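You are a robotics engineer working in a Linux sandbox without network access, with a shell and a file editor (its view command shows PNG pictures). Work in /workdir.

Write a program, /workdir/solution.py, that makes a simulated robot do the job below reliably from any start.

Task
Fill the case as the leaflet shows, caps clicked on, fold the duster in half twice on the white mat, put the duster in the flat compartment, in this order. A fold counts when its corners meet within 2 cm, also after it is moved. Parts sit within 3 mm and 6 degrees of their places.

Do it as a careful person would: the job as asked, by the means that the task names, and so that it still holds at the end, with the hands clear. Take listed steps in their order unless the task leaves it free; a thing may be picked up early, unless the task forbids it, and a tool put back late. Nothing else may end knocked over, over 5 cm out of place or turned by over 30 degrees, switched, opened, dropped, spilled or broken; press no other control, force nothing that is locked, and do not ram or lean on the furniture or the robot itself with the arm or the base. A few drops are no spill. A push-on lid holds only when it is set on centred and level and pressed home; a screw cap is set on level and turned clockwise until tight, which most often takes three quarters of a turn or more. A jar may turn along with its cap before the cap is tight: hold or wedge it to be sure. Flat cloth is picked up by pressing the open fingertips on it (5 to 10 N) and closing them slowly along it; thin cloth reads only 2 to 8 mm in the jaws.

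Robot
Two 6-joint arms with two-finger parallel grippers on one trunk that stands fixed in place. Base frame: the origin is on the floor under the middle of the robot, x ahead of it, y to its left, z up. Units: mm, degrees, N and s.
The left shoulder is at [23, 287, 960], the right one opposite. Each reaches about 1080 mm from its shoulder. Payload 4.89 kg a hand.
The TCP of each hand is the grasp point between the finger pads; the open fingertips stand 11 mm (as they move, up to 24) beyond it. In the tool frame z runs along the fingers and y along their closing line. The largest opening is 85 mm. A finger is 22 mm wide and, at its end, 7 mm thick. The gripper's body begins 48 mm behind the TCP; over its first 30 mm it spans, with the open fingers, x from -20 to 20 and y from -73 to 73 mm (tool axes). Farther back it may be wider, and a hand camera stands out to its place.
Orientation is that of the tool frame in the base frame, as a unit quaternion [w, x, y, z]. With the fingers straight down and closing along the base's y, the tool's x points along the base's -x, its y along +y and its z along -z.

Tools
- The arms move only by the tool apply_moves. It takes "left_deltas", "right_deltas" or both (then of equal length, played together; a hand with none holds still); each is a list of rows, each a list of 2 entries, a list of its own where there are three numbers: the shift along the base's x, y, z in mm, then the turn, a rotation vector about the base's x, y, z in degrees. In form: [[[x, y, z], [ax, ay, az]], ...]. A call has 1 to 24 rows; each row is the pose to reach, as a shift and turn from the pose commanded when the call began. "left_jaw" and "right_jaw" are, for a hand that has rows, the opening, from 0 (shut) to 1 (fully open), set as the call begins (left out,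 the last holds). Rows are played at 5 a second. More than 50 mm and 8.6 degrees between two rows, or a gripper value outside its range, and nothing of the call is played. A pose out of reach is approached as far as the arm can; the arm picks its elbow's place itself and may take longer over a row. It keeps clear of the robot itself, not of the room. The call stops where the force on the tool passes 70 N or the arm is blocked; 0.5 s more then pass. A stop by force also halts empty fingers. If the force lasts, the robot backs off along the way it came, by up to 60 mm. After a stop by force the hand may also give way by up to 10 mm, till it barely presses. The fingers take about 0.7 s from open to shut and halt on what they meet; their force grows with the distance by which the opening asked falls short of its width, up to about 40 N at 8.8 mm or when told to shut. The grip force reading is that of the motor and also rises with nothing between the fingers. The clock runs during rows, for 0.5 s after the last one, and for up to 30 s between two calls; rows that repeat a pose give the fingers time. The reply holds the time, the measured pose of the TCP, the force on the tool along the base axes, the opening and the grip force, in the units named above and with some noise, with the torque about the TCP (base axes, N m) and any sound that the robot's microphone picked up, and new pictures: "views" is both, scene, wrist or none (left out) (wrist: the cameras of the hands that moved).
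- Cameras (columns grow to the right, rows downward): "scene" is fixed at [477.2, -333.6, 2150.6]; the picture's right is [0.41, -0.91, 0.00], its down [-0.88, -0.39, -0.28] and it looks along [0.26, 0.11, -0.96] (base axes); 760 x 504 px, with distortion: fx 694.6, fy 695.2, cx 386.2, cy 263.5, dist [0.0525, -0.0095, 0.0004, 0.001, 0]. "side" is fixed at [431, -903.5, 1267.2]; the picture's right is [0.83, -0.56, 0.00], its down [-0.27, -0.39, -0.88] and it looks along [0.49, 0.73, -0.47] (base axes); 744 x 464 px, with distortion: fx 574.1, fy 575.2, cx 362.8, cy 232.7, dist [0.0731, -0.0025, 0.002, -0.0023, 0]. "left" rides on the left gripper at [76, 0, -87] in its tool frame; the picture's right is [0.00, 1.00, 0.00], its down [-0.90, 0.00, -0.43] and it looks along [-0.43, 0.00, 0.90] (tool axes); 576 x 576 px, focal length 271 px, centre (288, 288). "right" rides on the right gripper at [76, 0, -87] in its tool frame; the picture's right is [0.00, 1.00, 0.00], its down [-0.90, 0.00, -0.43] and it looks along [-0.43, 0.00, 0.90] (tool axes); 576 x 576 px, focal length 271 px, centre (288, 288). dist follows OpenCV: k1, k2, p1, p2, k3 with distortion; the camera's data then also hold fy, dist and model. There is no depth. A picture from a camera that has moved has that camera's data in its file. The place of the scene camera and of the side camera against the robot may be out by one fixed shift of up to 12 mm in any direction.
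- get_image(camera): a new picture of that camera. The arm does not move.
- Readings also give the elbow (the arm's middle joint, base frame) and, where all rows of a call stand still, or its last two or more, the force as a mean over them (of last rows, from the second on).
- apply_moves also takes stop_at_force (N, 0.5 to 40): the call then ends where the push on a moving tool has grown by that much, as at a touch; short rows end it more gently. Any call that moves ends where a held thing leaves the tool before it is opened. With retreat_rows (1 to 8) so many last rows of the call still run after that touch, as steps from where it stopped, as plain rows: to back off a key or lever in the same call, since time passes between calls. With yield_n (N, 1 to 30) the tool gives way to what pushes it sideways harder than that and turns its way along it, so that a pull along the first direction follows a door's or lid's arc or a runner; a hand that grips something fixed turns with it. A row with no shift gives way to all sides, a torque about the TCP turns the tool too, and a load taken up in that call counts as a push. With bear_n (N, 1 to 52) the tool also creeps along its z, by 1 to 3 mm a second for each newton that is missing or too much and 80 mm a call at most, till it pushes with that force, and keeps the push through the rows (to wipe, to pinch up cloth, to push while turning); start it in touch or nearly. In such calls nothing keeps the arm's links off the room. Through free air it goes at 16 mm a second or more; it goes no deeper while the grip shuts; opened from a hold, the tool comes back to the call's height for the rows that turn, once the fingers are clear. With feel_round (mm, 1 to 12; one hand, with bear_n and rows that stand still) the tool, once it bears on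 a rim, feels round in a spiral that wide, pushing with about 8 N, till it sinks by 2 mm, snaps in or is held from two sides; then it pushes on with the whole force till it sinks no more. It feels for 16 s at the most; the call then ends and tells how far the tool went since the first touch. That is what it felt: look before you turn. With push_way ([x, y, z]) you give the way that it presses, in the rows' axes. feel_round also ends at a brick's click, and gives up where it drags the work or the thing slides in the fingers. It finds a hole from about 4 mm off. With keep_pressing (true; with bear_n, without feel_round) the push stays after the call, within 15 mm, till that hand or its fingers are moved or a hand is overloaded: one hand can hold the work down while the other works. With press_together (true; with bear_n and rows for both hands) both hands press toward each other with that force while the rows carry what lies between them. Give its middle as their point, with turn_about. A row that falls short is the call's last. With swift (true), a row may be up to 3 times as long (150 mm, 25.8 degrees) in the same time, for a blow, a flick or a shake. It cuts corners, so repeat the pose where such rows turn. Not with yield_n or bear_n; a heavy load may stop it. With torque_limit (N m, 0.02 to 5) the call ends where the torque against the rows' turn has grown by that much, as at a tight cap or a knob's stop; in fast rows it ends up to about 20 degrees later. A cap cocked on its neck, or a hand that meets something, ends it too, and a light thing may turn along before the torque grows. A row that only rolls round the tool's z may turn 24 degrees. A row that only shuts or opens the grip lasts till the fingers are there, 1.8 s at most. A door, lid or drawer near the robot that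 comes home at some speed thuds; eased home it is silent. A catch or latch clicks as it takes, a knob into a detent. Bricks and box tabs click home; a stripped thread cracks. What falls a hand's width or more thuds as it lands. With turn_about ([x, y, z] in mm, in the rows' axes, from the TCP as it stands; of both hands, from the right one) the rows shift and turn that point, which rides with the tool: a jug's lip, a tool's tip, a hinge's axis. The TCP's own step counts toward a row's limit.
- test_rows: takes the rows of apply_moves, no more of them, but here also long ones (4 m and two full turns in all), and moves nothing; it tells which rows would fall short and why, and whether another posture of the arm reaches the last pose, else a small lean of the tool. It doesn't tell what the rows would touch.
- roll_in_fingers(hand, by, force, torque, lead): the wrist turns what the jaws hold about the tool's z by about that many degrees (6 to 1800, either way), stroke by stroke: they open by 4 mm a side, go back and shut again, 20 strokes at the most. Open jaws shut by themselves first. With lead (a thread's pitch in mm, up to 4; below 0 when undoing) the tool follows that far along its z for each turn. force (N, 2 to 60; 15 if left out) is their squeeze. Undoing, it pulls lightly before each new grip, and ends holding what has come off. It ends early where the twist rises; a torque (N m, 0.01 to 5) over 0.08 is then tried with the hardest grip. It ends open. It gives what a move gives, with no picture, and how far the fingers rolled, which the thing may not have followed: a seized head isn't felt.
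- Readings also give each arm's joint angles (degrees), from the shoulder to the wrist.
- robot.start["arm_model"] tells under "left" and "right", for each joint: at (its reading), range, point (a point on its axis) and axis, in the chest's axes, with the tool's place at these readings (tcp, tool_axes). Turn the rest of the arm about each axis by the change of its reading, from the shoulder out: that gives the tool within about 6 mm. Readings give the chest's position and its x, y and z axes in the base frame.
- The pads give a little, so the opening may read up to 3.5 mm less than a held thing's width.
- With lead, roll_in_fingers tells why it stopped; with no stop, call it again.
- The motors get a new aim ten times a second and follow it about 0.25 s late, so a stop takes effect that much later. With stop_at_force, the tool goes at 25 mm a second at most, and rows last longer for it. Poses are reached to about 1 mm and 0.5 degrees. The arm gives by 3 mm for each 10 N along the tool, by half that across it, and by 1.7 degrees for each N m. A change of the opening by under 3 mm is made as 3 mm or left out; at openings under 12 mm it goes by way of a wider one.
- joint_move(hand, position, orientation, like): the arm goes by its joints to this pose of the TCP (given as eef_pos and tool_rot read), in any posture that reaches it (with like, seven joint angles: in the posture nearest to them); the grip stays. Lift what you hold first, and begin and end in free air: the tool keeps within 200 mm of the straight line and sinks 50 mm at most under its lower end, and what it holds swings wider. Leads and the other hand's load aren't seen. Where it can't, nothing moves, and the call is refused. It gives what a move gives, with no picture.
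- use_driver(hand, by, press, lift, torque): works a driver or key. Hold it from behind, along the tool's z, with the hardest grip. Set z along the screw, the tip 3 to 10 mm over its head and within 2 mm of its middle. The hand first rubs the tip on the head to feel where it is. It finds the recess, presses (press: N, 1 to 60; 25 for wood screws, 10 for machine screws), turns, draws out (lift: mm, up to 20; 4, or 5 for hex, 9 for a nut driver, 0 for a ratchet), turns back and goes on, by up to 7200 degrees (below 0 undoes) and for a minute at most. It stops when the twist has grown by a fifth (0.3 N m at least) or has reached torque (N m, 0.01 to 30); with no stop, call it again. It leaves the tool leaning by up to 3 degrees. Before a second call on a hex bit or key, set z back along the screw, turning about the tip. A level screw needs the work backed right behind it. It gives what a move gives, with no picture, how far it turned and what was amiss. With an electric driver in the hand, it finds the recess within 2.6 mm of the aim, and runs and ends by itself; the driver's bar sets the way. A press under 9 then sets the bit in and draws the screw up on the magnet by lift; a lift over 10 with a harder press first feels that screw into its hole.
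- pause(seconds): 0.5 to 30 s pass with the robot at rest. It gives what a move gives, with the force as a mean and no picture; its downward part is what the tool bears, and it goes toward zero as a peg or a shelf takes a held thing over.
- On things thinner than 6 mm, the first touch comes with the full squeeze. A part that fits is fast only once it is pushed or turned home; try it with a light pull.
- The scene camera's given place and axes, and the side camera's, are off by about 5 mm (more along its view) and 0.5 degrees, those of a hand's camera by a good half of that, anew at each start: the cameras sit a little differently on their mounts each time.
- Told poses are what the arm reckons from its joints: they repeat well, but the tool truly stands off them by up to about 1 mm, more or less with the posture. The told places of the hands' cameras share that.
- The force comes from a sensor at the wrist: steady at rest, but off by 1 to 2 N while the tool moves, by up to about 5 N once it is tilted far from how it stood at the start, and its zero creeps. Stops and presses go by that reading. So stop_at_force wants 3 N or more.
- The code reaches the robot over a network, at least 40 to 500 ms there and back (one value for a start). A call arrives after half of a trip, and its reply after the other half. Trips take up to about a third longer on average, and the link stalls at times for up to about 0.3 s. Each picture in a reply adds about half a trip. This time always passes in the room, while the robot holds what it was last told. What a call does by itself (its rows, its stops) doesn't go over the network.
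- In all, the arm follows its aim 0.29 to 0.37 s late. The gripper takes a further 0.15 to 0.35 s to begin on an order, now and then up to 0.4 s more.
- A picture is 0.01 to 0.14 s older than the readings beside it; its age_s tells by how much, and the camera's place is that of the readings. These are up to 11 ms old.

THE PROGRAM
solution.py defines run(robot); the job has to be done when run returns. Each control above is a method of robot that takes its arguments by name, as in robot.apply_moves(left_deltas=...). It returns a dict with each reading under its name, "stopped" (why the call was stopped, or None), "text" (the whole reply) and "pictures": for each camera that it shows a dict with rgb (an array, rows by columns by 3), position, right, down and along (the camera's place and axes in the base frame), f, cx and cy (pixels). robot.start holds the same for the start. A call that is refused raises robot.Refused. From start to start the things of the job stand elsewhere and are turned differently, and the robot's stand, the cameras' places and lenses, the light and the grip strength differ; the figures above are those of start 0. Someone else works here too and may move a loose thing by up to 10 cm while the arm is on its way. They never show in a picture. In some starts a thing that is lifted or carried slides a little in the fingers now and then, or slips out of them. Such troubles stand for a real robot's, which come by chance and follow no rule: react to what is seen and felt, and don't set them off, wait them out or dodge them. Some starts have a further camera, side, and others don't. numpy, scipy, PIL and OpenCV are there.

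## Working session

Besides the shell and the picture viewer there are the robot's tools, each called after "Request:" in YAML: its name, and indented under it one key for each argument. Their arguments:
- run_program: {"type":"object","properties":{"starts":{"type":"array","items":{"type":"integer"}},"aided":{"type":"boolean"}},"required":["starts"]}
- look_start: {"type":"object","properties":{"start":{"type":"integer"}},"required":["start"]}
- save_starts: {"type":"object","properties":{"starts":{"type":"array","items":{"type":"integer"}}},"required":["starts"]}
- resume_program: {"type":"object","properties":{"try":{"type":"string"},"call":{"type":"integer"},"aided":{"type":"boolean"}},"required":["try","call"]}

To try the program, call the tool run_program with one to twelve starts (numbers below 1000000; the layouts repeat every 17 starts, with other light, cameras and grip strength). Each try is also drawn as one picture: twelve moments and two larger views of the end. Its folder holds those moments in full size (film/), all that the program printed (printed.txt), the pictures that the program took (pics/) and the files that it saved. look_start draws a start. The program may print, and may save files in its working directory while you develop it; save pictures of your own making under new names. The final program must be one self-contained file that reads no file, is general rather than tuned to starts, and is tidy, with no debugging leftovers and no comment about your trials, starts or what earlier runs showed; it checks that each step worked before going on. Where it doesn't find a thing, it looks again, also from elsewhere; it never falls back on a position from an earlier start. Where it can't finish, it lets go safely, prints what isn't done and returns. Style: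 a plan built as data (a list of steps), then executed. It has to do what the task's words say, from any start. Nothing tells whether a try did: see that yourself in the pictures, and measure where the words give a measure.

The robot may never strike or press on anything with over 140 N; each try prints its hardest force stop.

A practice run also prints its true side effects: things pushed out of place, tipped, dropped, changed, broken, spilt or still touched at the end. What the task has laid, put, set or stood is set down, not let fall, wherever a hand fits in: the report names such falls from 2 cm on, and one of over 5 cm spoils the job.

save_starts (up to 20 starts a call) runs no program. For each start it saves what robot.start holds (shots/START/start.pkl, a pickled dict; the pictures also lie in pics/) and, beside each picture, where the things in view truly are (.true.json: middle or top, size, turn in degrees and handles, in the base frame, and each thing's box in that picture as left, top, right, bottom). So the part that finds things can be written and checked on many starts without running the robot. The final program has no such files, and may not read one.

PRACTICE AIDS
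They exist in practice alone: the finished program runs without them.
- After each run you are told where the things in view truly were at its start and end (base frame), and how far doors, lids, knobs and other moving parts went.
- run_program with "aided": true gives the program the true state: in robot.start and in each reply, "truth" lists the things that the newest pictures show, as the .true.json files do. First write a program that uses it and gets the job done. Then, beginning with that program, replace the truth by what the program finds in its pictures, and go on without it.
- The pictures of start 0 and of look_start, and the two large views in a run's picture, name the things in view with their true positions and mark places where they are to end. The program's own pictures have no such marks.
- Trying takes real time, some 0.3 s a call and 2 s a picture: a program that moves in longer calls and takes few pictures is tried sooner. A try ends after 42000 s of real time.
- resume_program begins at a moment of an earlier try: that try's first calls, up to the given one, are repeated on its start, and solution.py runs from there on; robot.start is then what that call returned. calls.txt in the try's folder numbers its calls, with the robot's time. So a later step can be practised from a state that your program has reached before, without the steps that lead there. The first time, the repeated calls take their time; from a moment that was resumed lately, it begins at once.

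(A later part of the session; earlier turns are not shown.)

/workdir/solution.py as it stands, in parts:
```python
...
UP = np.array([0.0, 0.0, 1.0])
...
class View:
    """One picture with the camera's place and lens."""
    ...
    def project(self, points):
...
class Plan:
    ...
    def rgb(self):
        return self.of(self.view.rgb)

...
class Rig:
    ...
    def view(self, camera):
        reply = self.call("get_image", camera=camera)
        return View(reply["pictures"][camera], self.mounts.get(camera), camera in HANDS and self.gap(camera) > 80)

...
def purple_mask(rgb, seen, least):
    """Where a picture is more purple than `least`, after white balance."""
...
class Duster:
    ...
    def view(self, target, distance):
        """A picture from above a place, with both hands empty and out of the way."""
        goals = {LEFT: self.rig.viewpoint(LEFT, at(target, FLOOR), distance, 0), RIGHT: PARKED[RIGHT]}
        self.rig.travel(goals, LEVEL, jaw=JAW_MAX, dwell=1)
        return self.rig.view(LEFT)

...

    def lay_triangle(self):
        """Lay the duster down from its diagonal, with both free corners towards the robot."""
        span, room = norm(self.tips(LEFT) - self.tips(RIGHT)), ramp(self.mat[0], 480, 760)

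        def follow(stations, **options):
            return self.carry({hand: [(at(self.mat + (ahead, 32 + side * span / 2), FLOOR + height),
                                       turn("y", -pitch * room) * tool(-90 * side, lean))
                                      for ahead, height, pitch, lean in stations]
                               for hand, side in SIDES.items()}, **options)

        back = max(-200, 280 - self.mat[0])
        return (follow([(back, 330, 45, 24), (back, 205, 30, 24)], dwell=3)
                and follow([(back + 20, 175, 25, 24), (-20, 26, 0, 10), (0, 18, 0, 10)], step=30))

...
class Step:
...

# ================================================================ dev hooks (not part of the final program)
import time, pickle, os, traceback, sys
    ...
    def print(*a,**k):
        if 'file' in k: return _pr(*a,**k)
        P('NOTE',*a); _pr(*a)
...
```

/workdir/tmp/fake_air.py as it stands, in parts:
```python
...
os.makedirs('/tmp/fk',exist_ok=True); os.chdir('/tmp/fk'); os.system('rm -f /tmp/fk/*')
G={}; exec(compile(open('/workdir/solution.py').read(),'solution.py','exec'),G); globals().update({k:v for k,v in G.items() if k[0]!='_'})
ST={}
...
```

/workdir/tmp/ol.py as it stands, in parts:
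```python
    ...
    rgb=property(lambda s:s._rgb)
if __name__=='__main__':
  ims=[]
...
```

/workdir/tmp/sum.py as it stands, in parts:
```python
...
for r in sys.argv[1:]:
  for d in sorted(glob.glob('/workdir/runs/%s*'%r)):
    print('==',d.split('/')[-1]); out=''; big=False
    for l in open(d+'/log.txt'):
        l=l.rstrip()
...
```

View /workdir/tmp/m.png

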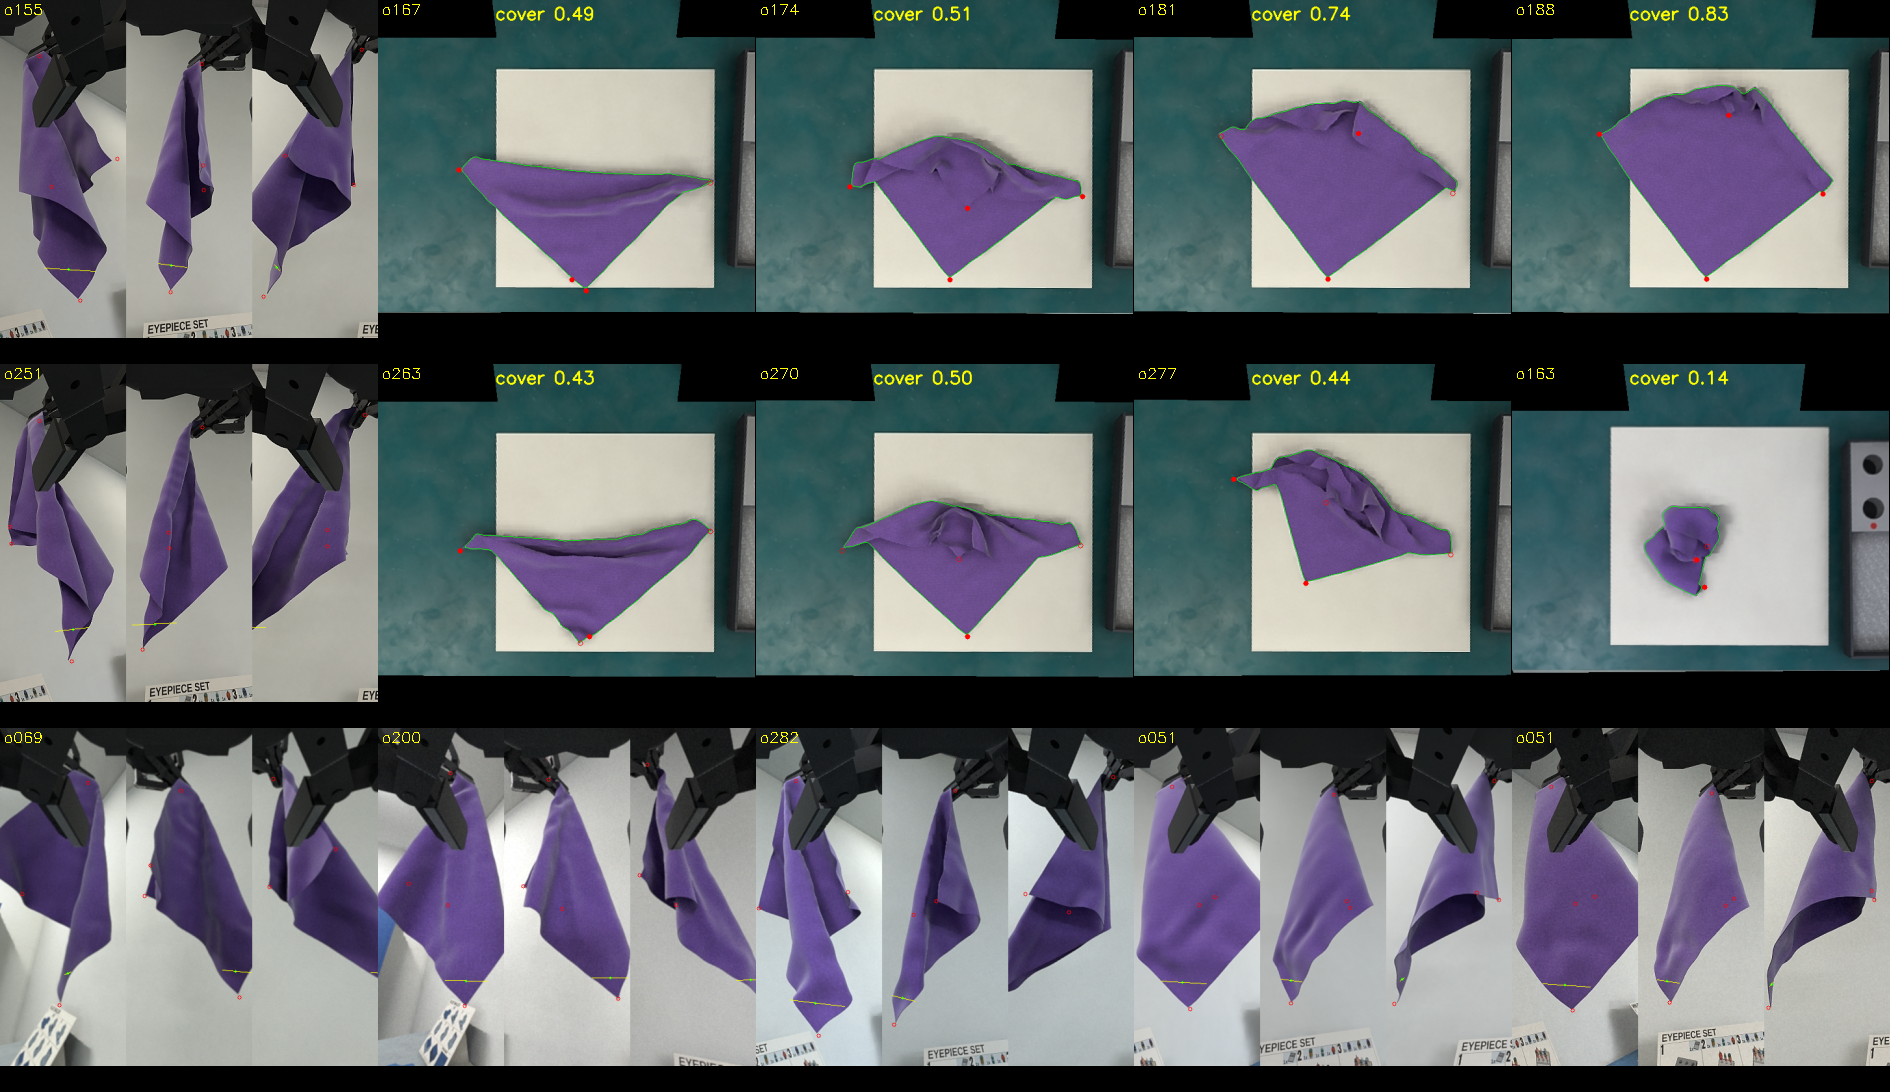

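```bash
cd /workdir && cat > tmp/pleat.py <<'E'
import sys,glob,pickle,re,numpy as np,cv2,os
exec(open('/workdir/solution.py').read().split('# ================================================================ dev')[0])
def load(f):
    d=pickle.load(open(f,'rb')); vs=[]
    for v in d['views']:
        o=View.__new__(View); o.__dict__.update(v); vs.append(o)
    return vs,d['top'],d['true']
def rough(view,top):
    m=cv2.erode(purple_mask(view.rgb,view.free>0,0.08),np.ones((7,7)))
    g=np.log(cv2.GaussianBlur(view.rgb.astype(np.float32).mean(-1),(0,0),1.5)+8)
    e=np.hypot(cv2.Sobel(g,-1,1,0),cv2.Sobel(g,-1,0,1))/8
    return (e[m>0]>0.03).mean() if m.any() else 0, m, e
if __name__=='__main__':
    ims=[]
    for r in sys.argv[1:]:
      for d in sorted(glob.glob('/workdir/runs/%s*'%r)):
        log=open(d+'/log.txt').read()
        for f in sorted(glob.glob(d+'/d*.pkl')):
            n=f[-7:-4]; m=re.search(r'DANGLE o%s len (\d+) end (\[.*?\])(.*?)(DANGLE|lay_triangle|\Z)'%n,log,re.S)
            if not m or int(m[1])<310: continue
            vs,top,C=load(f); fin=m[4]=='lay_triangle'; tent="'tent'" in m[3]
            res=''
            if fin: res=' '.join(re.findall(r'cover (\d\.\d\d)',re.split(r'===== (?:halve|spread|put_back)',log[m.end():])[0]))
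            rs=[rough(v,top)[0] for v in vs]
            print(d[14:],n,m[1],re.sub(r' +',' ',m[2]),'tent' if tent else '    ',np.round(rs,3),res)
            cuts=[]
            for v in vs[:2]:
                x=int(np.clip(v.project(top-UP*250)[0],80,496)); cuts.append(v.rgb[60:420,x-80:x+80][::-1,::-1,::-1])
            im=np.ascontiguousarray(cv2.resize(np.hstack(cuts),None,fx=.65,fy=.65,interpolation=cv2.INTER_AREA))
            cv2.putText(im,d[16:].replace('start','')+' '+n+(' T' if tent else ''),(2,12),0,.45,(0,255,255),1); cv2.putText(im,res[-4:],(2,228),0,.6,(0,0,255),2); ims.append(im)
    while len(ims)%9: ims.append(ims[0]*0)
    cv2.imwrite('/workdir/tmp/m.png',np.vstack([np.hstack(ims[i:i+9]) for i in range(0,len(ims),9)]))
E
python3 tmp/pleat.py 053 056 057 058
```

```text
053_start0 051 350 [ 23. 27. -348.] tent [0.116 0.059 0.062] 0.52 0.78 0.93
053_start1 061 350 [ -27. 42. -346.] tent [0.163 0.339 0.216] 0.46 0.57 0.75
053_start14 048 349 [ -3. 50. -346.] tent [0.039 0.126 0.134] 0.47 0.74 0.93
056_start10 223 349 [ -25. 40. -346.] tent [0.075 0.12  0.08 ] 0.54 0.79 0.89
056_start10 282 366 [ -25. 58. -361.] tent [0.112 0.267 0.184] 0.50 0.60 0.50
056_start3 198 318 [ -17. 39. -315.] tent [0.271 0.051 0.074] 
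056_start3 212 330 [ -11. -76. -321.] tent [0.028 0.075 0.096] 0.56 0.56
056_start3 264 317 [ -20. 15. -316.]      [0.142 0.139 0.11 ] 
056_start3 278 319 [ 8. 10. -318.]      [0.169 0.25  0.248] 
056_start3 320 357 [ -17. 14. -356.]      [0.045 0.3   0.259] 0.37
056_start8 264 340 [ -6. 35. -338.]      [0.27  0.117 0.136] 
056_start8 279 355 [ 4. 52. -351.] tent [0.01  0.062 0.117] 0.53 0.79 0.91
057_start17 051 351 [ -11. 40. -348.] tent [0.042 0.094 0.092] 0.51 0.79 0.92
057_start20 055 349 [ -11. 47. -346.] tent [0.055 0.078 0.07 ] 0.47 0.71 0.88 0.90
057_start21 051 338 [ -31. 14. -336.]      [0.127 0.168 0.177] 
057_start21 065 348 [ 2. -3. -348.]      [0.078 0.07  0.076] 
057_start21 079 354 [ -6. 64. -349.] tent [0.008 0.033 0.135] 0.55 0.79 0.92
057_start21 186 340 [ 4. -36. -338.]      [0.183 0.209 0.308] 
057_start21 200 351 [ 14. -59. -346.] tent [0.007 0.035 0.214] 0.43 0.58 0.83
057_start23 054 351 [ 62. -1. -346.]      [0.155 0.168 0.251] 
057_start23 069 348 [ -14. -72. -341.] tent [0.044 0.053 0.101] 0.45 0.51 0.64
057_start26 076 348 [ 29. 45. -343.] tent [0.099 0.234 0.146] 0.50 0.75 0.90
057_start26 171 357 [ -18. 24. -356.] tent [0.058 0.093 0.117] 0.51 0.78 0.92
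057_start28 034 312 [ 32. -37. -308.]      [0.101 0.161 0.248] 
057_start28 048 354 [ 3. -27. -353.]      [0.216 0.114 0.101] 
057_start28 063 364 [ -11. -59. -359.] tent [0.002 0.034 0.132] 0.50 0.75 0.93
058_start17 051 354 [ -11. 41. -351.] tent [0.005 0.033 0.139] 0.55 0.80 0.92
058_start19 098 338 [ 33. -0. -336.]      [0.181 0.194 0.191] 
058_start19 112 357 [ -18. -22. -356.]      [0.023 0.043 0.148] 
058_start19 127 359 [ -16. 17. -358.]      [0.11  0.322 0.164] 
058_start19 141 355 [ -24. -18. -353.]      [0.094 0.207 0.179] 
058_start19 155 357 [ -18. 24. -356.] tent [0.144 0.337 0.165] 0.49 0.51 0.73 0.82
058_start19 222 343 [ 34. -15. -341.]      [0.258 0.416 0.291] 
058_start19 236 347 [ -17. -16. -346.]      [0.078 0.121 0.263] 
058_start19 251 352 [ -36. 55. -346.] tent [0.249 0.202 0.19 ] 0.43 0.49 0.43
058_start22 051 348 [ -35. 18. -346.] tent [0.107 0.114 0.067] 0.57 0.79 0.92
058_start26 079 353 [ -3. 37. -351.] tent [0.054 0.184 0.087] 0.49 0.73 0.91
058_start32 051 349 [ -7. 39. -346.] tent [0.006 0.068 0.162] 0.55 0.79 0.92
```

View /workdir/tmp/m.png

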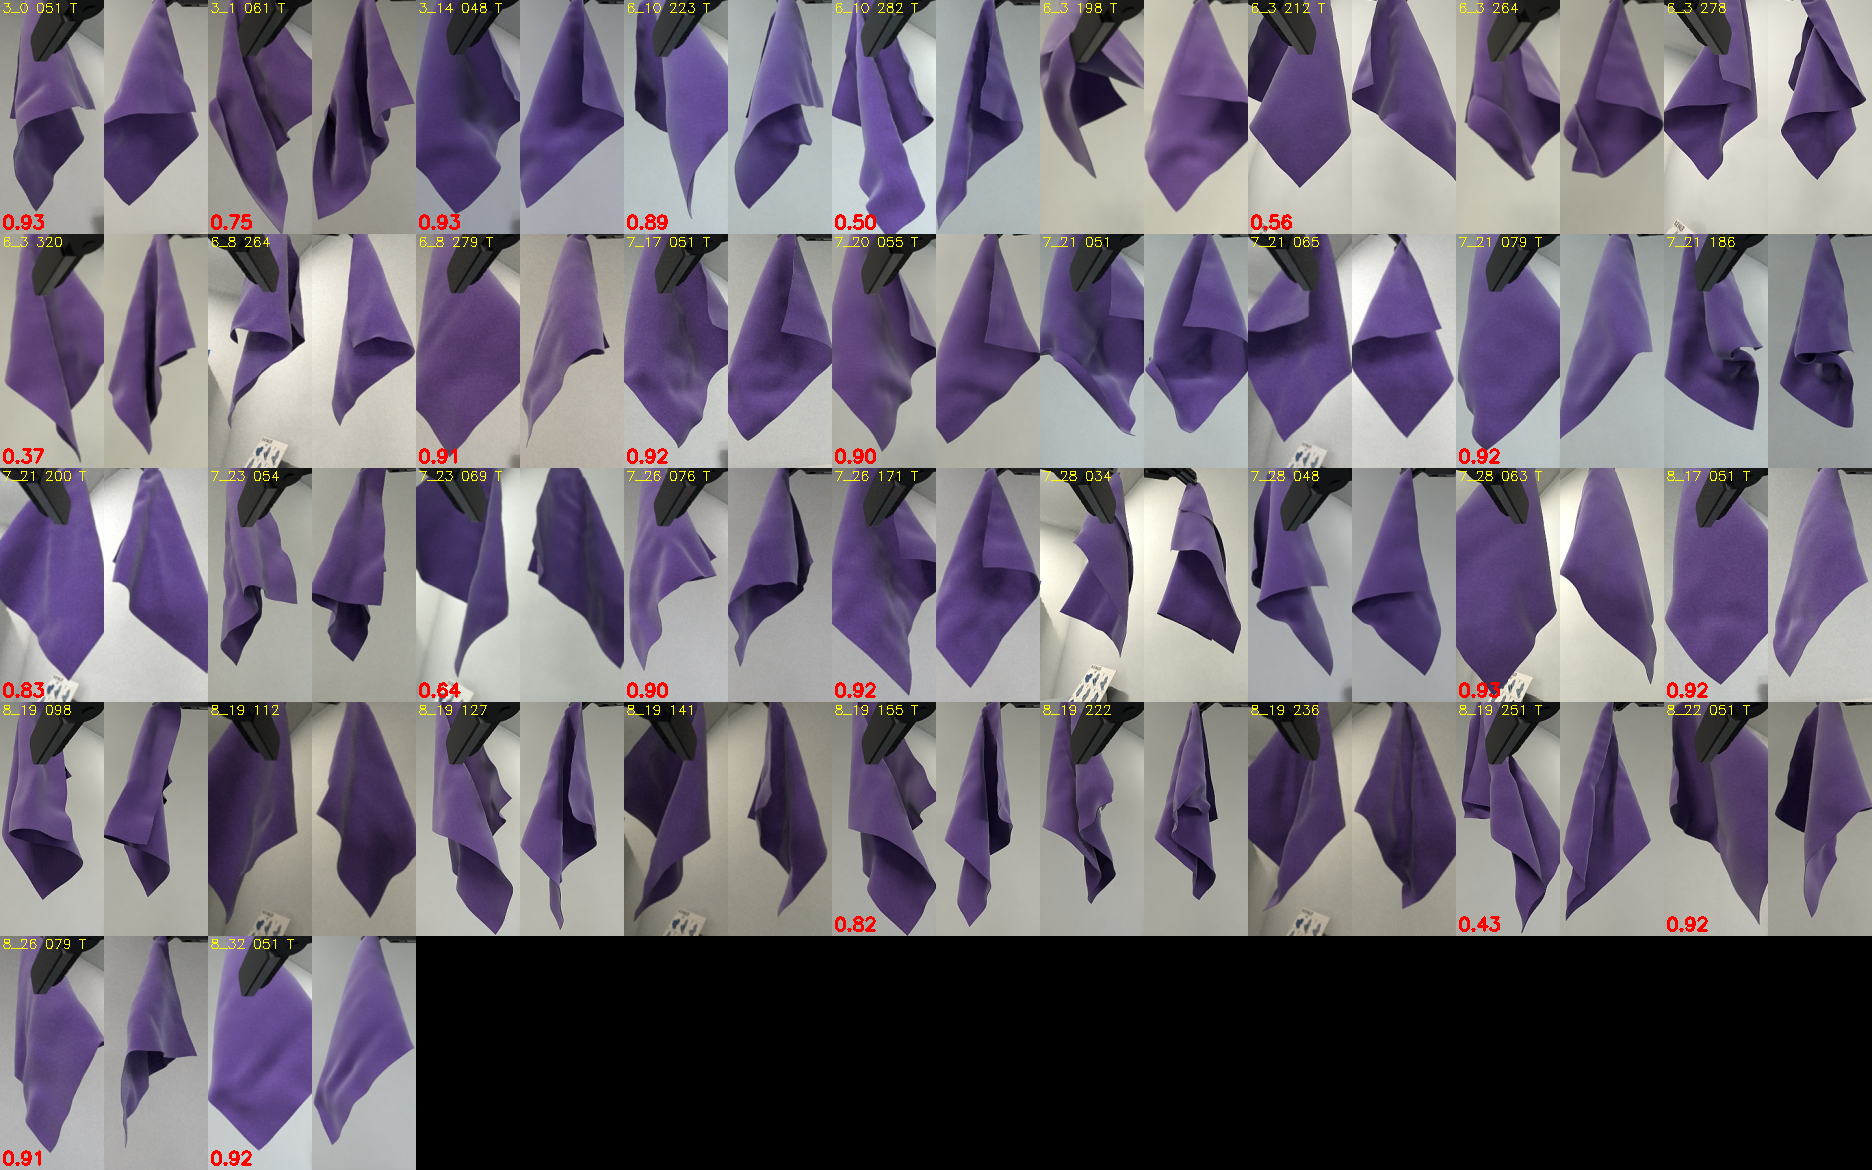

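```bash
cd /workdir && python3 - <<'E'
import glob,re,ast
for d in sorted(glob.glob('runs/05[0-8]*')):
    try: log=open(d+'/log.txt').read()
    except: continue
    for m in re.finditer(r'NOTE level span (\d+) (\[\[.*?\]\])',log):
        C=ast.literal_eval(m[2]); held=[i for i,c in enumerate(C) if c[2]>-60]
        rest=re.split(r'===== (?:halve|spread|put_back)',log[m.end():])[0]
        print(d[5:],held,' '.join(re.findall(r'cover (\d\.\d\d)',rest)))
E
cat src/c_set.py src/e_bench.py
```

```text
053_start0 [1, 3] 0.52 0.78 0.93
053_start1 [0, 2] 0.46 0.57 0.75
053_start14 [1, 3] 0.47 0.74 0.93
056_start10 [1, 3] 0.54 0.79 0.89
056_start10 [0, 2] 0.50 0.60 0.50
056_start3 [1, 3] 0.56 0.56
056_start3 [0, 2] 0.37
056_start8 [1, 3] 0.53 0.79 0.91
057_start17 [1, 3] 0.51 0.79 0.92
057_start20 [1, 3] 0.47 0.71 0.88 0.90
057_start21 [1, 3] 0.55 0.79 0.92
057_start21 [0, 2] 0.43 0.58 0.83
057_start23 [0, 2] 0.45 0.51 0.64
057_start26 [1, 3] 0.50 0.75 0.90
057_start26 [1, 3] 0.51 0.78 0.92
057_start28 [1, 3] 0.50 0.75 0.93
058_start17 [1, 3] 0.55 0.80 0.92
058_start19 [0, 2] 0.49 0.51 0.73 0.82
058_start19 [0, 2] 0.43 0.49 0.43
058_start22 [1, 3] 0.57 0.79 0.92
058_start26 [1, 3] 0.49 0.73 0.91
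058_start32 [1, 3] 0.55 0.79 0.92


# ---------------------------------------------------------------- the set and its case

@dataclass
class Kind:
    """One sort of part. All are round and stand upright; heights count from the foot."""
    radius: float
    height: float
    grip: float  # height of the finger pads' hold; 0 is as low as the table allows
    marks: list  # rings that give it away: (colours, height, inner and outer radius, share that will do)
    edges: list  # circles that show sharply: (height, radius, degrees to each side of the camera)
    count: int = 1


def eyepiece(colour):
    marks = [(colour, 62, 11.5, 14.5, 1), ("lens", 61, 0, 8, 0.9), (f"{colour} lens dark", 44, 13, 17, 0.8)]
    return Kind(18.5, 62, 46, marks, [(62, 14.9, 180), (62, 11.1, 180)])


def cap(colour, radius, count=1):
    marks = [(colour, 14, 0, radius / 2, 1), (colour, 14, radius - 4, radius - 1.5, 1),
             ("table", 7, radius + 6, radius + 10, 0.9), (f"not {colour}", 7, radius + 4, radius + 8, 1)]
    return Kind(radius, 14, 0, marks, [(14, radius - 0.1, 180)], count)


KINDS = {
    "blower": Kind(22.5, 102, 42, [("orange", 18, 10, 16, 1), ("orange", 43, 15, 22, 1), ("orange", 66, 11, 17, 1)],
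                   [(71.5, 5.5, 80)]),
    "red eyepiece": eyepiece("red"),
    "yellow eyepiece": eyepiece("yellow"),
    "blue eyepiece": eyepiece("blue"),
    "tube": Kind(19.5, 78, 56, [("yellow white", 78, 16.5, 19, 1), ("yellow", 78, 16.5, 19, 0.6),
                                ("table teal white", 76, 0, 11, 0.9)], [(78, 19.1, 180), (78, 15.9, 180)]),
    "bottle": Kind(13, 80, 48, [("white", 80, 0, 7.5, 1), ("not white", 80, 10, 15, 0.35), ("teal", 30, 0, 15, 0.3),
                                ("teal white", 25, 0, 11, 0.9), ("teal white", 55, 0, 11, 0.9),
                                ("table teal", 52, 10, 12.5, 0.5), ("not white", 10, 17, 23, 0.75)],
                   [(80, 8, 180), (65, 8.2, 70), (44, 12.7, 70)]),
    "green cap": cap("green", 22.5),
    "white cap": cap("white", 19, 3),
    "teal cap": cap("teal", 11),
}
BULB = (43.0, vec(22.8, 22.8, 35.6))  # the blower's bulb: height of its middle, and its half axes
TABLE = 740.0
WALL = TABLE + 24  # top of the case
RIM = TABLE + 22  # top of the block with the holes
BED = TABLE + 5  # floor of the holes and of the compartment
MAT = 336.0
CASE = vec(324, 198)
PITCH = 62.0
# Places in the case's own axes: from its middle towards the holes, and to the left of that.
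DOTS = {"red": vec(34.5, PITCH), "yellow": vec(34.5, 0), "blue": vec(34.5, -PITCH)}
HOLES = {"red eyepiece": vec(60.5, PITCH), "yellow eyepiece": vec(60.5, 0), "blue eyepiece": vec(60.5, -PITCH),
         "blower": vec(125.5, PITCH), "bottle": vec(125.5, 0), "tube": vec(125.5, -PITCH)}
OVERLAP = 11.0  # how far a cap reaches down over its part
COMPARTMENT = vec(-65.5, 0)
HOLLOW = vec(182, 188)  # size of the compartment


class Case:
    def __init__(self, middle, yaw):
        self.middle, self.yaw = np.asarray(middle, float), float(yaw)

    @classmethod
    def through(cls, dots):
        """The case whose dots lie at the given places."""
        names = [name for name in DOTS if name in dots]
        case = cls((0, 0), wrap(bearing(dots[names[0]] - dots[names[-1]]) - 90))
        return cls(np.mean([dots[name] - case.place(DOTS[name]) for name in names], axis=0), case.yaw)

    def place(self, local):
        local = np.asarray(local, float)
        return self.middle + local[..., :1] * heading(self.yaw) + local[..., 1:] * heading(self.yaw + 90)

    def local(self, places):
        return (np.asarray(places, float)[..., :2] - self.middle) @ np.column_stack(
            [heading(self.yaw), heading(self.yaw + 90)])


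# ---------------------------------------------------------------- filling the case

LEVEL = TABLE + 150  # at this height the empty hand passes over every part
WORKSPACE = (vec(750, -100), vec(600, 800))  # middle and half size of what the arms can reach
YARD = (vec(20, -230), vec(350, 340))  # the same for where parts may stand, in the case's axes
SURVEY = [(-10, -240, 320), (150, -240, 280), (-110, -130, 230), (170, -100, 230), (-80, -390, 230),
          (170, -390, 230), (40, -260, 200), (-170, 20, 260)]
PARKED = {LEFT: (vec(330, 620, 1080), tool(20)), RIGHT: (vec(300, -680, 1080), tool(-30))}
DOWN = [0, 0, -1]


def fingertips(gap):
    """How far the fingertips stand beyond the TCP at an opening."""
    return float(np.sqrt(57.5 ** 2 - (gap / 2 - 5.7) ** 2) - 33)


def hand_shape(gap):
    """The hand as balls (x, y, z, radius) in the tool frame."""
    half, tip = gap / 2, fingertips(gap)
    finger = [(8, half + 3.5, tip - 3, 3.5), (8, half + 4, tip - 13, 4), (8, half + 5, tip - 24, 5),
              (7, half + 7, tip - 35, 7), (8, half + 16, tip - 47, 8), (8, half + 25, tip - 51, 8),
              (8, 58, -68, 10), (10, 12, -58, 10)]
    balls = [(x * i, y * side, z, r) for x, y, z, r in finger for i in (-1, 0, 1) for side in (-1, 1)]
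    balls += [(0, 0, z, 42) for z in (-110, -150, -190)] + [(81, 0, -98, 27), (55, 0, -115, 22)]
    return np.array(balls, float)


class Bench:
    """Moves the parts from the table into the case, with the right hand."""

    def __init__(self, rig):
        self.rig = rig
        self.case = None
        self.loose = []  # (kind's name, place) of what is known to stand on the table
        self.left = {name: kind.count for name, kind in KINDS.items()}
        self.tops = {}  # height reached by each part in the case, cap included
        self.carried = None  # (kind's name, pose at which it was taken)

    # ---- where things are

    def hover(self, position, rotation, level=LEVEL, **options):
        above = at(position, level)
        goal = (above, self.rig.arms[RIGHT].eased(above, rotation, 8))
        return self.rig.travel({RIGHT: goal}, min(level, LEVEL + 40), dwell=1, **options)

    def sight_dots(self, place, height, swing=0.0, beyond=0.0, half=190):
        """(view, dot pixels) with the hand above a place."""
        radial = self.rig.arms[RIGHT].radial(place)
        self.hover(place + heading(radial) * beyond, tool(radial + swing), TABLE + height)
        view = self.rig.view(RIGHT)
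        return view, find_dots(view, place, half)

    def locate_case(self):
        """Find the case, and by its dots how the hand camera sits."""
        rig = self.rig
        rig.travel({LEFT: PARKED[LEFT]}, LEVEL + 100)
        guesses = guess_case(rig.view("scene"), *WORKSPACE)[:1]
        for attempt in range(8):
            if not guesses:
                rig.travel({RIGHT: PARKED[RIGHT]}, LEVEL + 100)
                guesses = guess_case(rig.view("scene"), *WORKSPACE) + [vec(x, -120) for x in (480, 680, 880)]
            sightings = [self.sight_dots(guesses.pop(0) + DOTS["yellow"], 320, half=260)]
            if len(sightings[0][1]) < 3:
                continue
            rough = case_from(*sightings[0])
            middle = rough.place(DOTS["yellow"])
            sightings += [self.sight_dots(middle, *pose) for pose in ((160, -70, -15), (150, 0, 40), (160, 70, -15))]
            mount, pose, misfit = fit_mount(sightings, dot_errors, [*rough.middle, rough.yaw])
            self.case = Case(pose[:2], pose[2])
            if misfit < 2.5 and all(dots for _, dots in sightings):
                rig.mounts[RIGHT] = mount
                return
            guesses.insert(0, self.case.middle)
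        raise Trouble("the case was not found")

    def follow_case(self):
        """Measure the case anew, from elsewhere if need be."""
        view, middle = self.rig.view(RIGHT), self.case.place(DOTS["yellow"])
        dots, level = find_dots(view, middle, 150), self.rig.position(RIGHT)[2] - TABLE
        for height, beyond in ((max(level, 170), -20), (260, -30), (320, 50), (320, -110)):
            if not dots:
                view, dots = self.sight_dots(middle, height, beyond=beyond, half=260)
        if not dots:
            raise Trouble("the case is no longer in sight")
        self.case = case_from(view, dots)

    def notice(self, view):
        """Bring the list of loose parts up to date with a picture; returns those that it shows."""
        masks, shown = colours(view), []
        for name in self.tops:
            view.hide(envelope(name, at(self.case.place(HOLES[name]), BED)))
        reach = 0.95 * (view.position[2] - TABLE)
        for name in (name for name in KINDS if self.left[name]):
            plan, score, seen = likeness(view, masks, name, at(view.position, TABLE), reach)
            places = plan.places()
            local = self.case.local(places)
            seen &= np.linalg.norm(places - view.position[:2], axis=2) < reach
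            score *= seen & (np.abs(local) > CASE / 2 + 5).any(2) & (np.abs(local - YARD[0]) < YARD[1]).all(2)
            known = [place for other, place in self.loose if other == name]
            found = [place for likely, place in plan.peaks(score, 0.3, 36, 8)
                     if likely > 0.62 or any(norm(place - old) < 12 for old in known)][:self.left[name]]
            hidden = [old for old in known if all(norm(old - place) > 30 for place in found)
                      and not (seen & (np.linalg.norm(places - old, axis=2) < 6)).sum() > 24]
            self.loose = [entry for entry in self.loose if entry[0] != name]
            self.loose += [(name, place) for place in (found + hidden)[:self.left[name]]]
            for place in found:
                view.hide(envelope(name, at(place, TABLE)))
                shown.append((name, place))
        return shown

    def survey(self, wanted=None):
        """Look over the table from one place after another, until the wanted part (or all) is known."""
        for x, y, height in SURVEY:
            self.hover(self.case.place((x, y)), tool(0), TABLE + height, jaw=JAW_MAX)
            self.notice(self.rig.view(RIGHT))
            names = [name for name, _ in self.loose]
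            if wanted in names or len(names) == sum(self.left.values()):
                return
        if wanted:
            raise Trouble(f"no {wanted} stands on the table")

    def shows(self, name, hole, floor):
        """Whether the hand's camera finds a part at its place in the case."""
        view, foot = self.rig.view(RIGHT), at(self.case.place(HOLES[hole]), floor)
        _, score, _ = likeness(view, colours(view), name, foot, 40)
        return score[18:23, 18:23].max() > 0.3 and norm(fit_part(view, name, foot) - foot[:2]) < 2.6

    # ---- how the hand fits in

    def columns(self, skip):
        """Everything that stands, but for the thing at `skip`, as rows of (x, y, radius, top)."""
        things = [(name, place, TABLE + KINDS[name].height) for name, place in self.loose]
        things += [(name, self.case.place(HOLES[name]), top) for name, top in self.tops.items()]
        rows = [(0, 0, 0, 0)]
        for name, place, top in things:
            if norm(place - skip) > 12:
                rows += [(*place, 22.5, top - 34), (*place, 5, top)] if name == "blower" else \
                    [(*place, KINDS[name].radius + 2, top)]
        return np.array(rows, float)

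    def clearance(self, position, rotation, gap, target):
        """Least distance of the hand from the other parts, the case and whatever stands behind them."""
        shape = hand_shape(gap)
        balls = position + rotation.apply(shape[:, :3])
        columns = self.columns(target)
        aside = np.linalg.norm(balls[:, None, :2] - columns[:, :2], axis=2) - columns[:, 2]
        parts = np.hypot(np.maximum(aside, 0), np.maximum(balls[:, 2:] - columns[:, 3], 0)).min(1)
        local = self.case.local(balls)
        outside = np.linalg.norm(np.maximum(np.abs(local) - CASE / 2, 0), axis=1)
        inside = np.maximum(HOLLOW / 2 - np.abs(local - COMPARTMENT), 0).min(1)
        case = np.hypot(outside + inside, np.maximum(balls[:, 2] - WALL, 0))
        limit = max(target[0] + 38, self.case.middle[0] + CASE[0] / 2)
        leaflet = limit + 0.33 * (balls[:, 2] - TABLE) - balls[:, 0]
        return float((np.minimum(np.minimum(parts, case), leaflet) - shape[:, 3]).min())

    def hold_pose(self, name, foot, yaw, lean):
        """Tool pose that holds a part whose foot is at the given point."""
        kind, rotation = KINDS[name], tool(yaw, lean)
        tip = fingertips(2 * kind.radius)
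        if kind.grip:
            return foot + UP * kind.grip - rotation.apply(UP) * (tip - 13), rotation
        sine = np.sin(np.radians(lean))
        tips = foot + at(heading(yaw) * 9 * sine, 2 + 11 * abs(sine))
        return tips - rotation.apply(UP) * tip, rotation

    def best_yaw(self, name, foot, lean, gap):
        """(cost, yaw) of the best way to have the hand round a part at this lean."""
        arm, options = self.rig.arms[RIGHT], [(np.inf, 0)]
        for swing in range(-96, 97, 8):
            yaw = arm.radial(foot) + swing
            pose = self.hold_pose(name, foot, yaw, lean)
            if arm.slack(*pose) > 12:
                room = self.clearance(*pose, gap, foot[:2])
                options.append((abs(swing) / 12 + 3 * max(12 - room, 0) + 20 * max(3 - room, 0), yaw))
        return min(options)

    def plan_hold(self, name, source, target):
        """One lean, with a yaw for taking the part and a yaw for setting it down."""
        width = 2 * KINDS[name].radius
        options = []
        for lean in (lean for lean in range(-40, 50, 4) if name != "blower" or abs(lean) >= 28):
            (take, first), (put, second) = (self.best_yaw(name, foot, lean, width + extra)
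                                            for foot, extra in ((source, 14), (target, 9)))
            options.append((take + put + abs(lean) / 2, lean, first, second))
        cost, lean, first, second = min(options)
        if cost == np.inf:
            raise Trouble(f"the {name} is out of reach")
        return lean, first, second

    # ---- moving parts

    def lower(self, position, rotation, by_feel, **options):
        """Go down to a pose, the last millimetres by feel; returns by how much the hand stays above it."""
        if not self.rig.go(RIGHT, position + UP * by_feel, rotation, step=32, dwell=1, **options):
            self.rig.go(RIGHT, position, rotation, stop_at_force=8)
        return self.rig.position(RIGHT)[2] - position[2]

    def holds(self, name):
        """Whether the part is in the jaws; the blower's rubber gives."""
        squeeze = 2 * KINDS[name].radius - self.rig.gap(RIGHT)
        return -2.5 < squeeze < (17 if name == "blower" else 8) and self.rig.reading["right_gripper_force"] > 10

    def let_go(self, name):
        self.rig.stay([RIGHT], jaw=2 * KINDS[name].radius + 9)
        self.carried = None
        self.hover(self.rig.position(RIGHT), self.rig.rotation(RIGHT), LEVEL + 15, step=35)

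    def put_back(self):
        """Stand the part in the hand, if any, where it was taken from."""
        if not self.carried:
            return
        name, (position, rotation) = self.carried
        self.hover(position, rotation, position[2] + 125)
        self.lower(position - UP * 8, rotation, 30)
        self.let_go(name)

    def take(self, name, target):
        """Pick a part up; returns the lean and the yaw at which to set it down on the target, or None."""
        rig, kind = self.rig, KINDS[name]
        if name not in dict(self.loose):
            self.survey(name)
        place = dict(self.loose)[name]
        lean, yaw, last_yaw = self.plan_hold(name, at(place, TABLE), target)
        self.hover(*self.hold_pose(name, at(place, TABLE), yaw, lean), LEVEL + 15 * (kind.height > 70), jaw=JAW_MAX)
        view = rig.view(RIGHT)
        near = [seen for other, seen in self.notice(view) if other == name and norm(seen - place) < 20]
        if not near:
            self.loose = [entry for entry in self.loose if entry[1] is not place]
            return None
        place, opening = fit_part(view, name, at(near[0], TABLE)), 2 * kind.radius + 14
        if self.clearance(*self.hold_pose(name, at(place, TABLE), yaw, lean), opening, place) < 3:
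            lean, yaw, last_yaw = self.plan_hold(name, at(place, TABLE), target)
            self.hover(*self.hold_pose(name, at(place, TABLE), yaw, lean), LEVEL + 15)
        position, rotation = self.hold_pose(name, at(place, TABLE), yaw, lean)
        if self.lower(position, rotation, min(kind.height - kind.grip, 30) + 16, jaw=opening) < 3:
            rig.stay([RIGHT], jaw=0)
        self.loose = [entry for entry in self.loose if norm(entry[1] - place) > 20]
        if not self.holds(name):
            self.let_go(name)
            return None
        self.carried = (name, (position, rotation))
        return lean, last_yaw

    def aim(self, name, hole, floor, lean, yaw):
        """Carry the part above its place; returns the pose that has it home, or None if it was lost."""
        for _ in range(3):
            position, rotation = self.hold_pose(name, at(self.case.place(HOLES[hole]), floor), yaw, lean)
            level = max(position[2] - floor + BED + 114, LEVEL)
            self.hover(position, rotation, level)
            if not self.holds(name):
                return None
            self.follow_case()
            foot = at(self.case.place(HOLES[hole]), floor)
            if norm(self.hold_pose(name, foot, yaw, lean)[0] - position) < 8:
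                break
        position, rotation = self.hold_pose(name, foot, yaw, lean)
        if norm(self.rig.position(RIGHT)[:2] - position[:2]) > 10:
            self.hover(position, rotation, level)
        return (position, rotation) if self.holds(name) else None

    def bring(self, name, hole, floor, depth):
        """Fetch a part and lower it until it has gone `depth` mm into or over what takes it."""
        rig = self.rig
        for _ in range(7):
            hold = self.take(name, at(self.case.place(HOLES[hole]), floor))
            for search in (4, 6) if hold else ():
                pose = self.aim(name, hole, floor, *hold)
                if not pose:
                    break
                short = self.lower(pose[0] - UP * 6, pose[1], depth + 18) - 6
                if short > 2.5:
                    found = rig.stay([RIGHT], bear_n=16, feel_round=search, push_way=DOWN)
                    short = rig.position(RIGHT)[2] - pose[0][2] - (depth - 8 if found else 0)
                if short < 2.5 and self.holds(name):
                    return
            if self.carried and self.holds(name):
                self.put_back()
            self.carried = None
        raise Trouble(f"the {name} could not be brought to its place")

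    def confirm(self, name, hole, floor):
        """Whether a part is seen at its place, if need be after a second look from elsewhere."""
        if self.shows(name, hole, floor):
            return True
        place = self.case.place(HOLES[hole])
        self.hover(place - (25, 0), tool(self.rig.arms[RIGHT].radial(place)), LEVEL + 50, jaw=JAW_MAX)
        self.follow_case()
        return self.shows(name, hole, floor)

    def seat(self, name):
        """Stand a part in its hole."""
        for _ in range(3):
            self.bring(name, name, BED, RIM - BED)
            self.let_go(name)
            if self.confirm(name, name, BED):
                self.left[name] -= 1
                self.tops[name] = BED + KINDS[name].height
                return
        raise Trouble(f"the {name} does not sit in its hole")

    def press(self, hole, floor):
        """Push a cap home with the shut fingertips; returns whether it clicked or is down."""
        rig, snaps = self.rig, self.rig.snaps
        top = at(self.case.place(HOLES[hole]), floor + 14)
        for lean in range(0, 50, 4):
            yaw = rig.arms[RIGHT].radial(top)
            tips = top + at(heading(yaw) * 9 * bool(lean), 11 * np.sin(np.radians(lean)))
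            rotation = tool(yaw, lean)
            position = tips - rotation.apply(UP) * TIP
            if rig.arms[RIGHT].slack(position, rotation) > 12:
                break
        self.hover(position, rotation, LEVEL + 15, jaw=0)
        self.lower(position - UP * 4, rotation, 24)
        for force in (35, 52):
            if rig.snaps == snaps:
                rig.stay([RIGHT], bear_n=force, push_way=DOWN, dwell=5)
        down = rig.position(RIGHT)[2] - position[2] < 1
        self.hover(position, rotation, LEVEL + 15, step=35)
        return rig.snaps > snaps or down

    def cap(self, name, hole):
        """Set a cap on a part in the case and click it home."""
        rig, floor = self.rig, self.tops[hole] - OVERLAP
        for _ in range(3):
            snaps = rig.snaps
            self.bring(name, hole, floor, OVERLAP)
            if rig.snaps == snaps:
                rig.shift([RIGHT], UP * -10, step=3, dwell=1)
            self.let_go(name)
            if (rig.snaps > snaps or self.press(hole, floor)) and self.confirm(name, hole, floor):
                self.left[name] -= 1
                self.tops[hole] = floor + KINDS[name].height
                return
        raise Trouble(f"the {name} is not on")
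```

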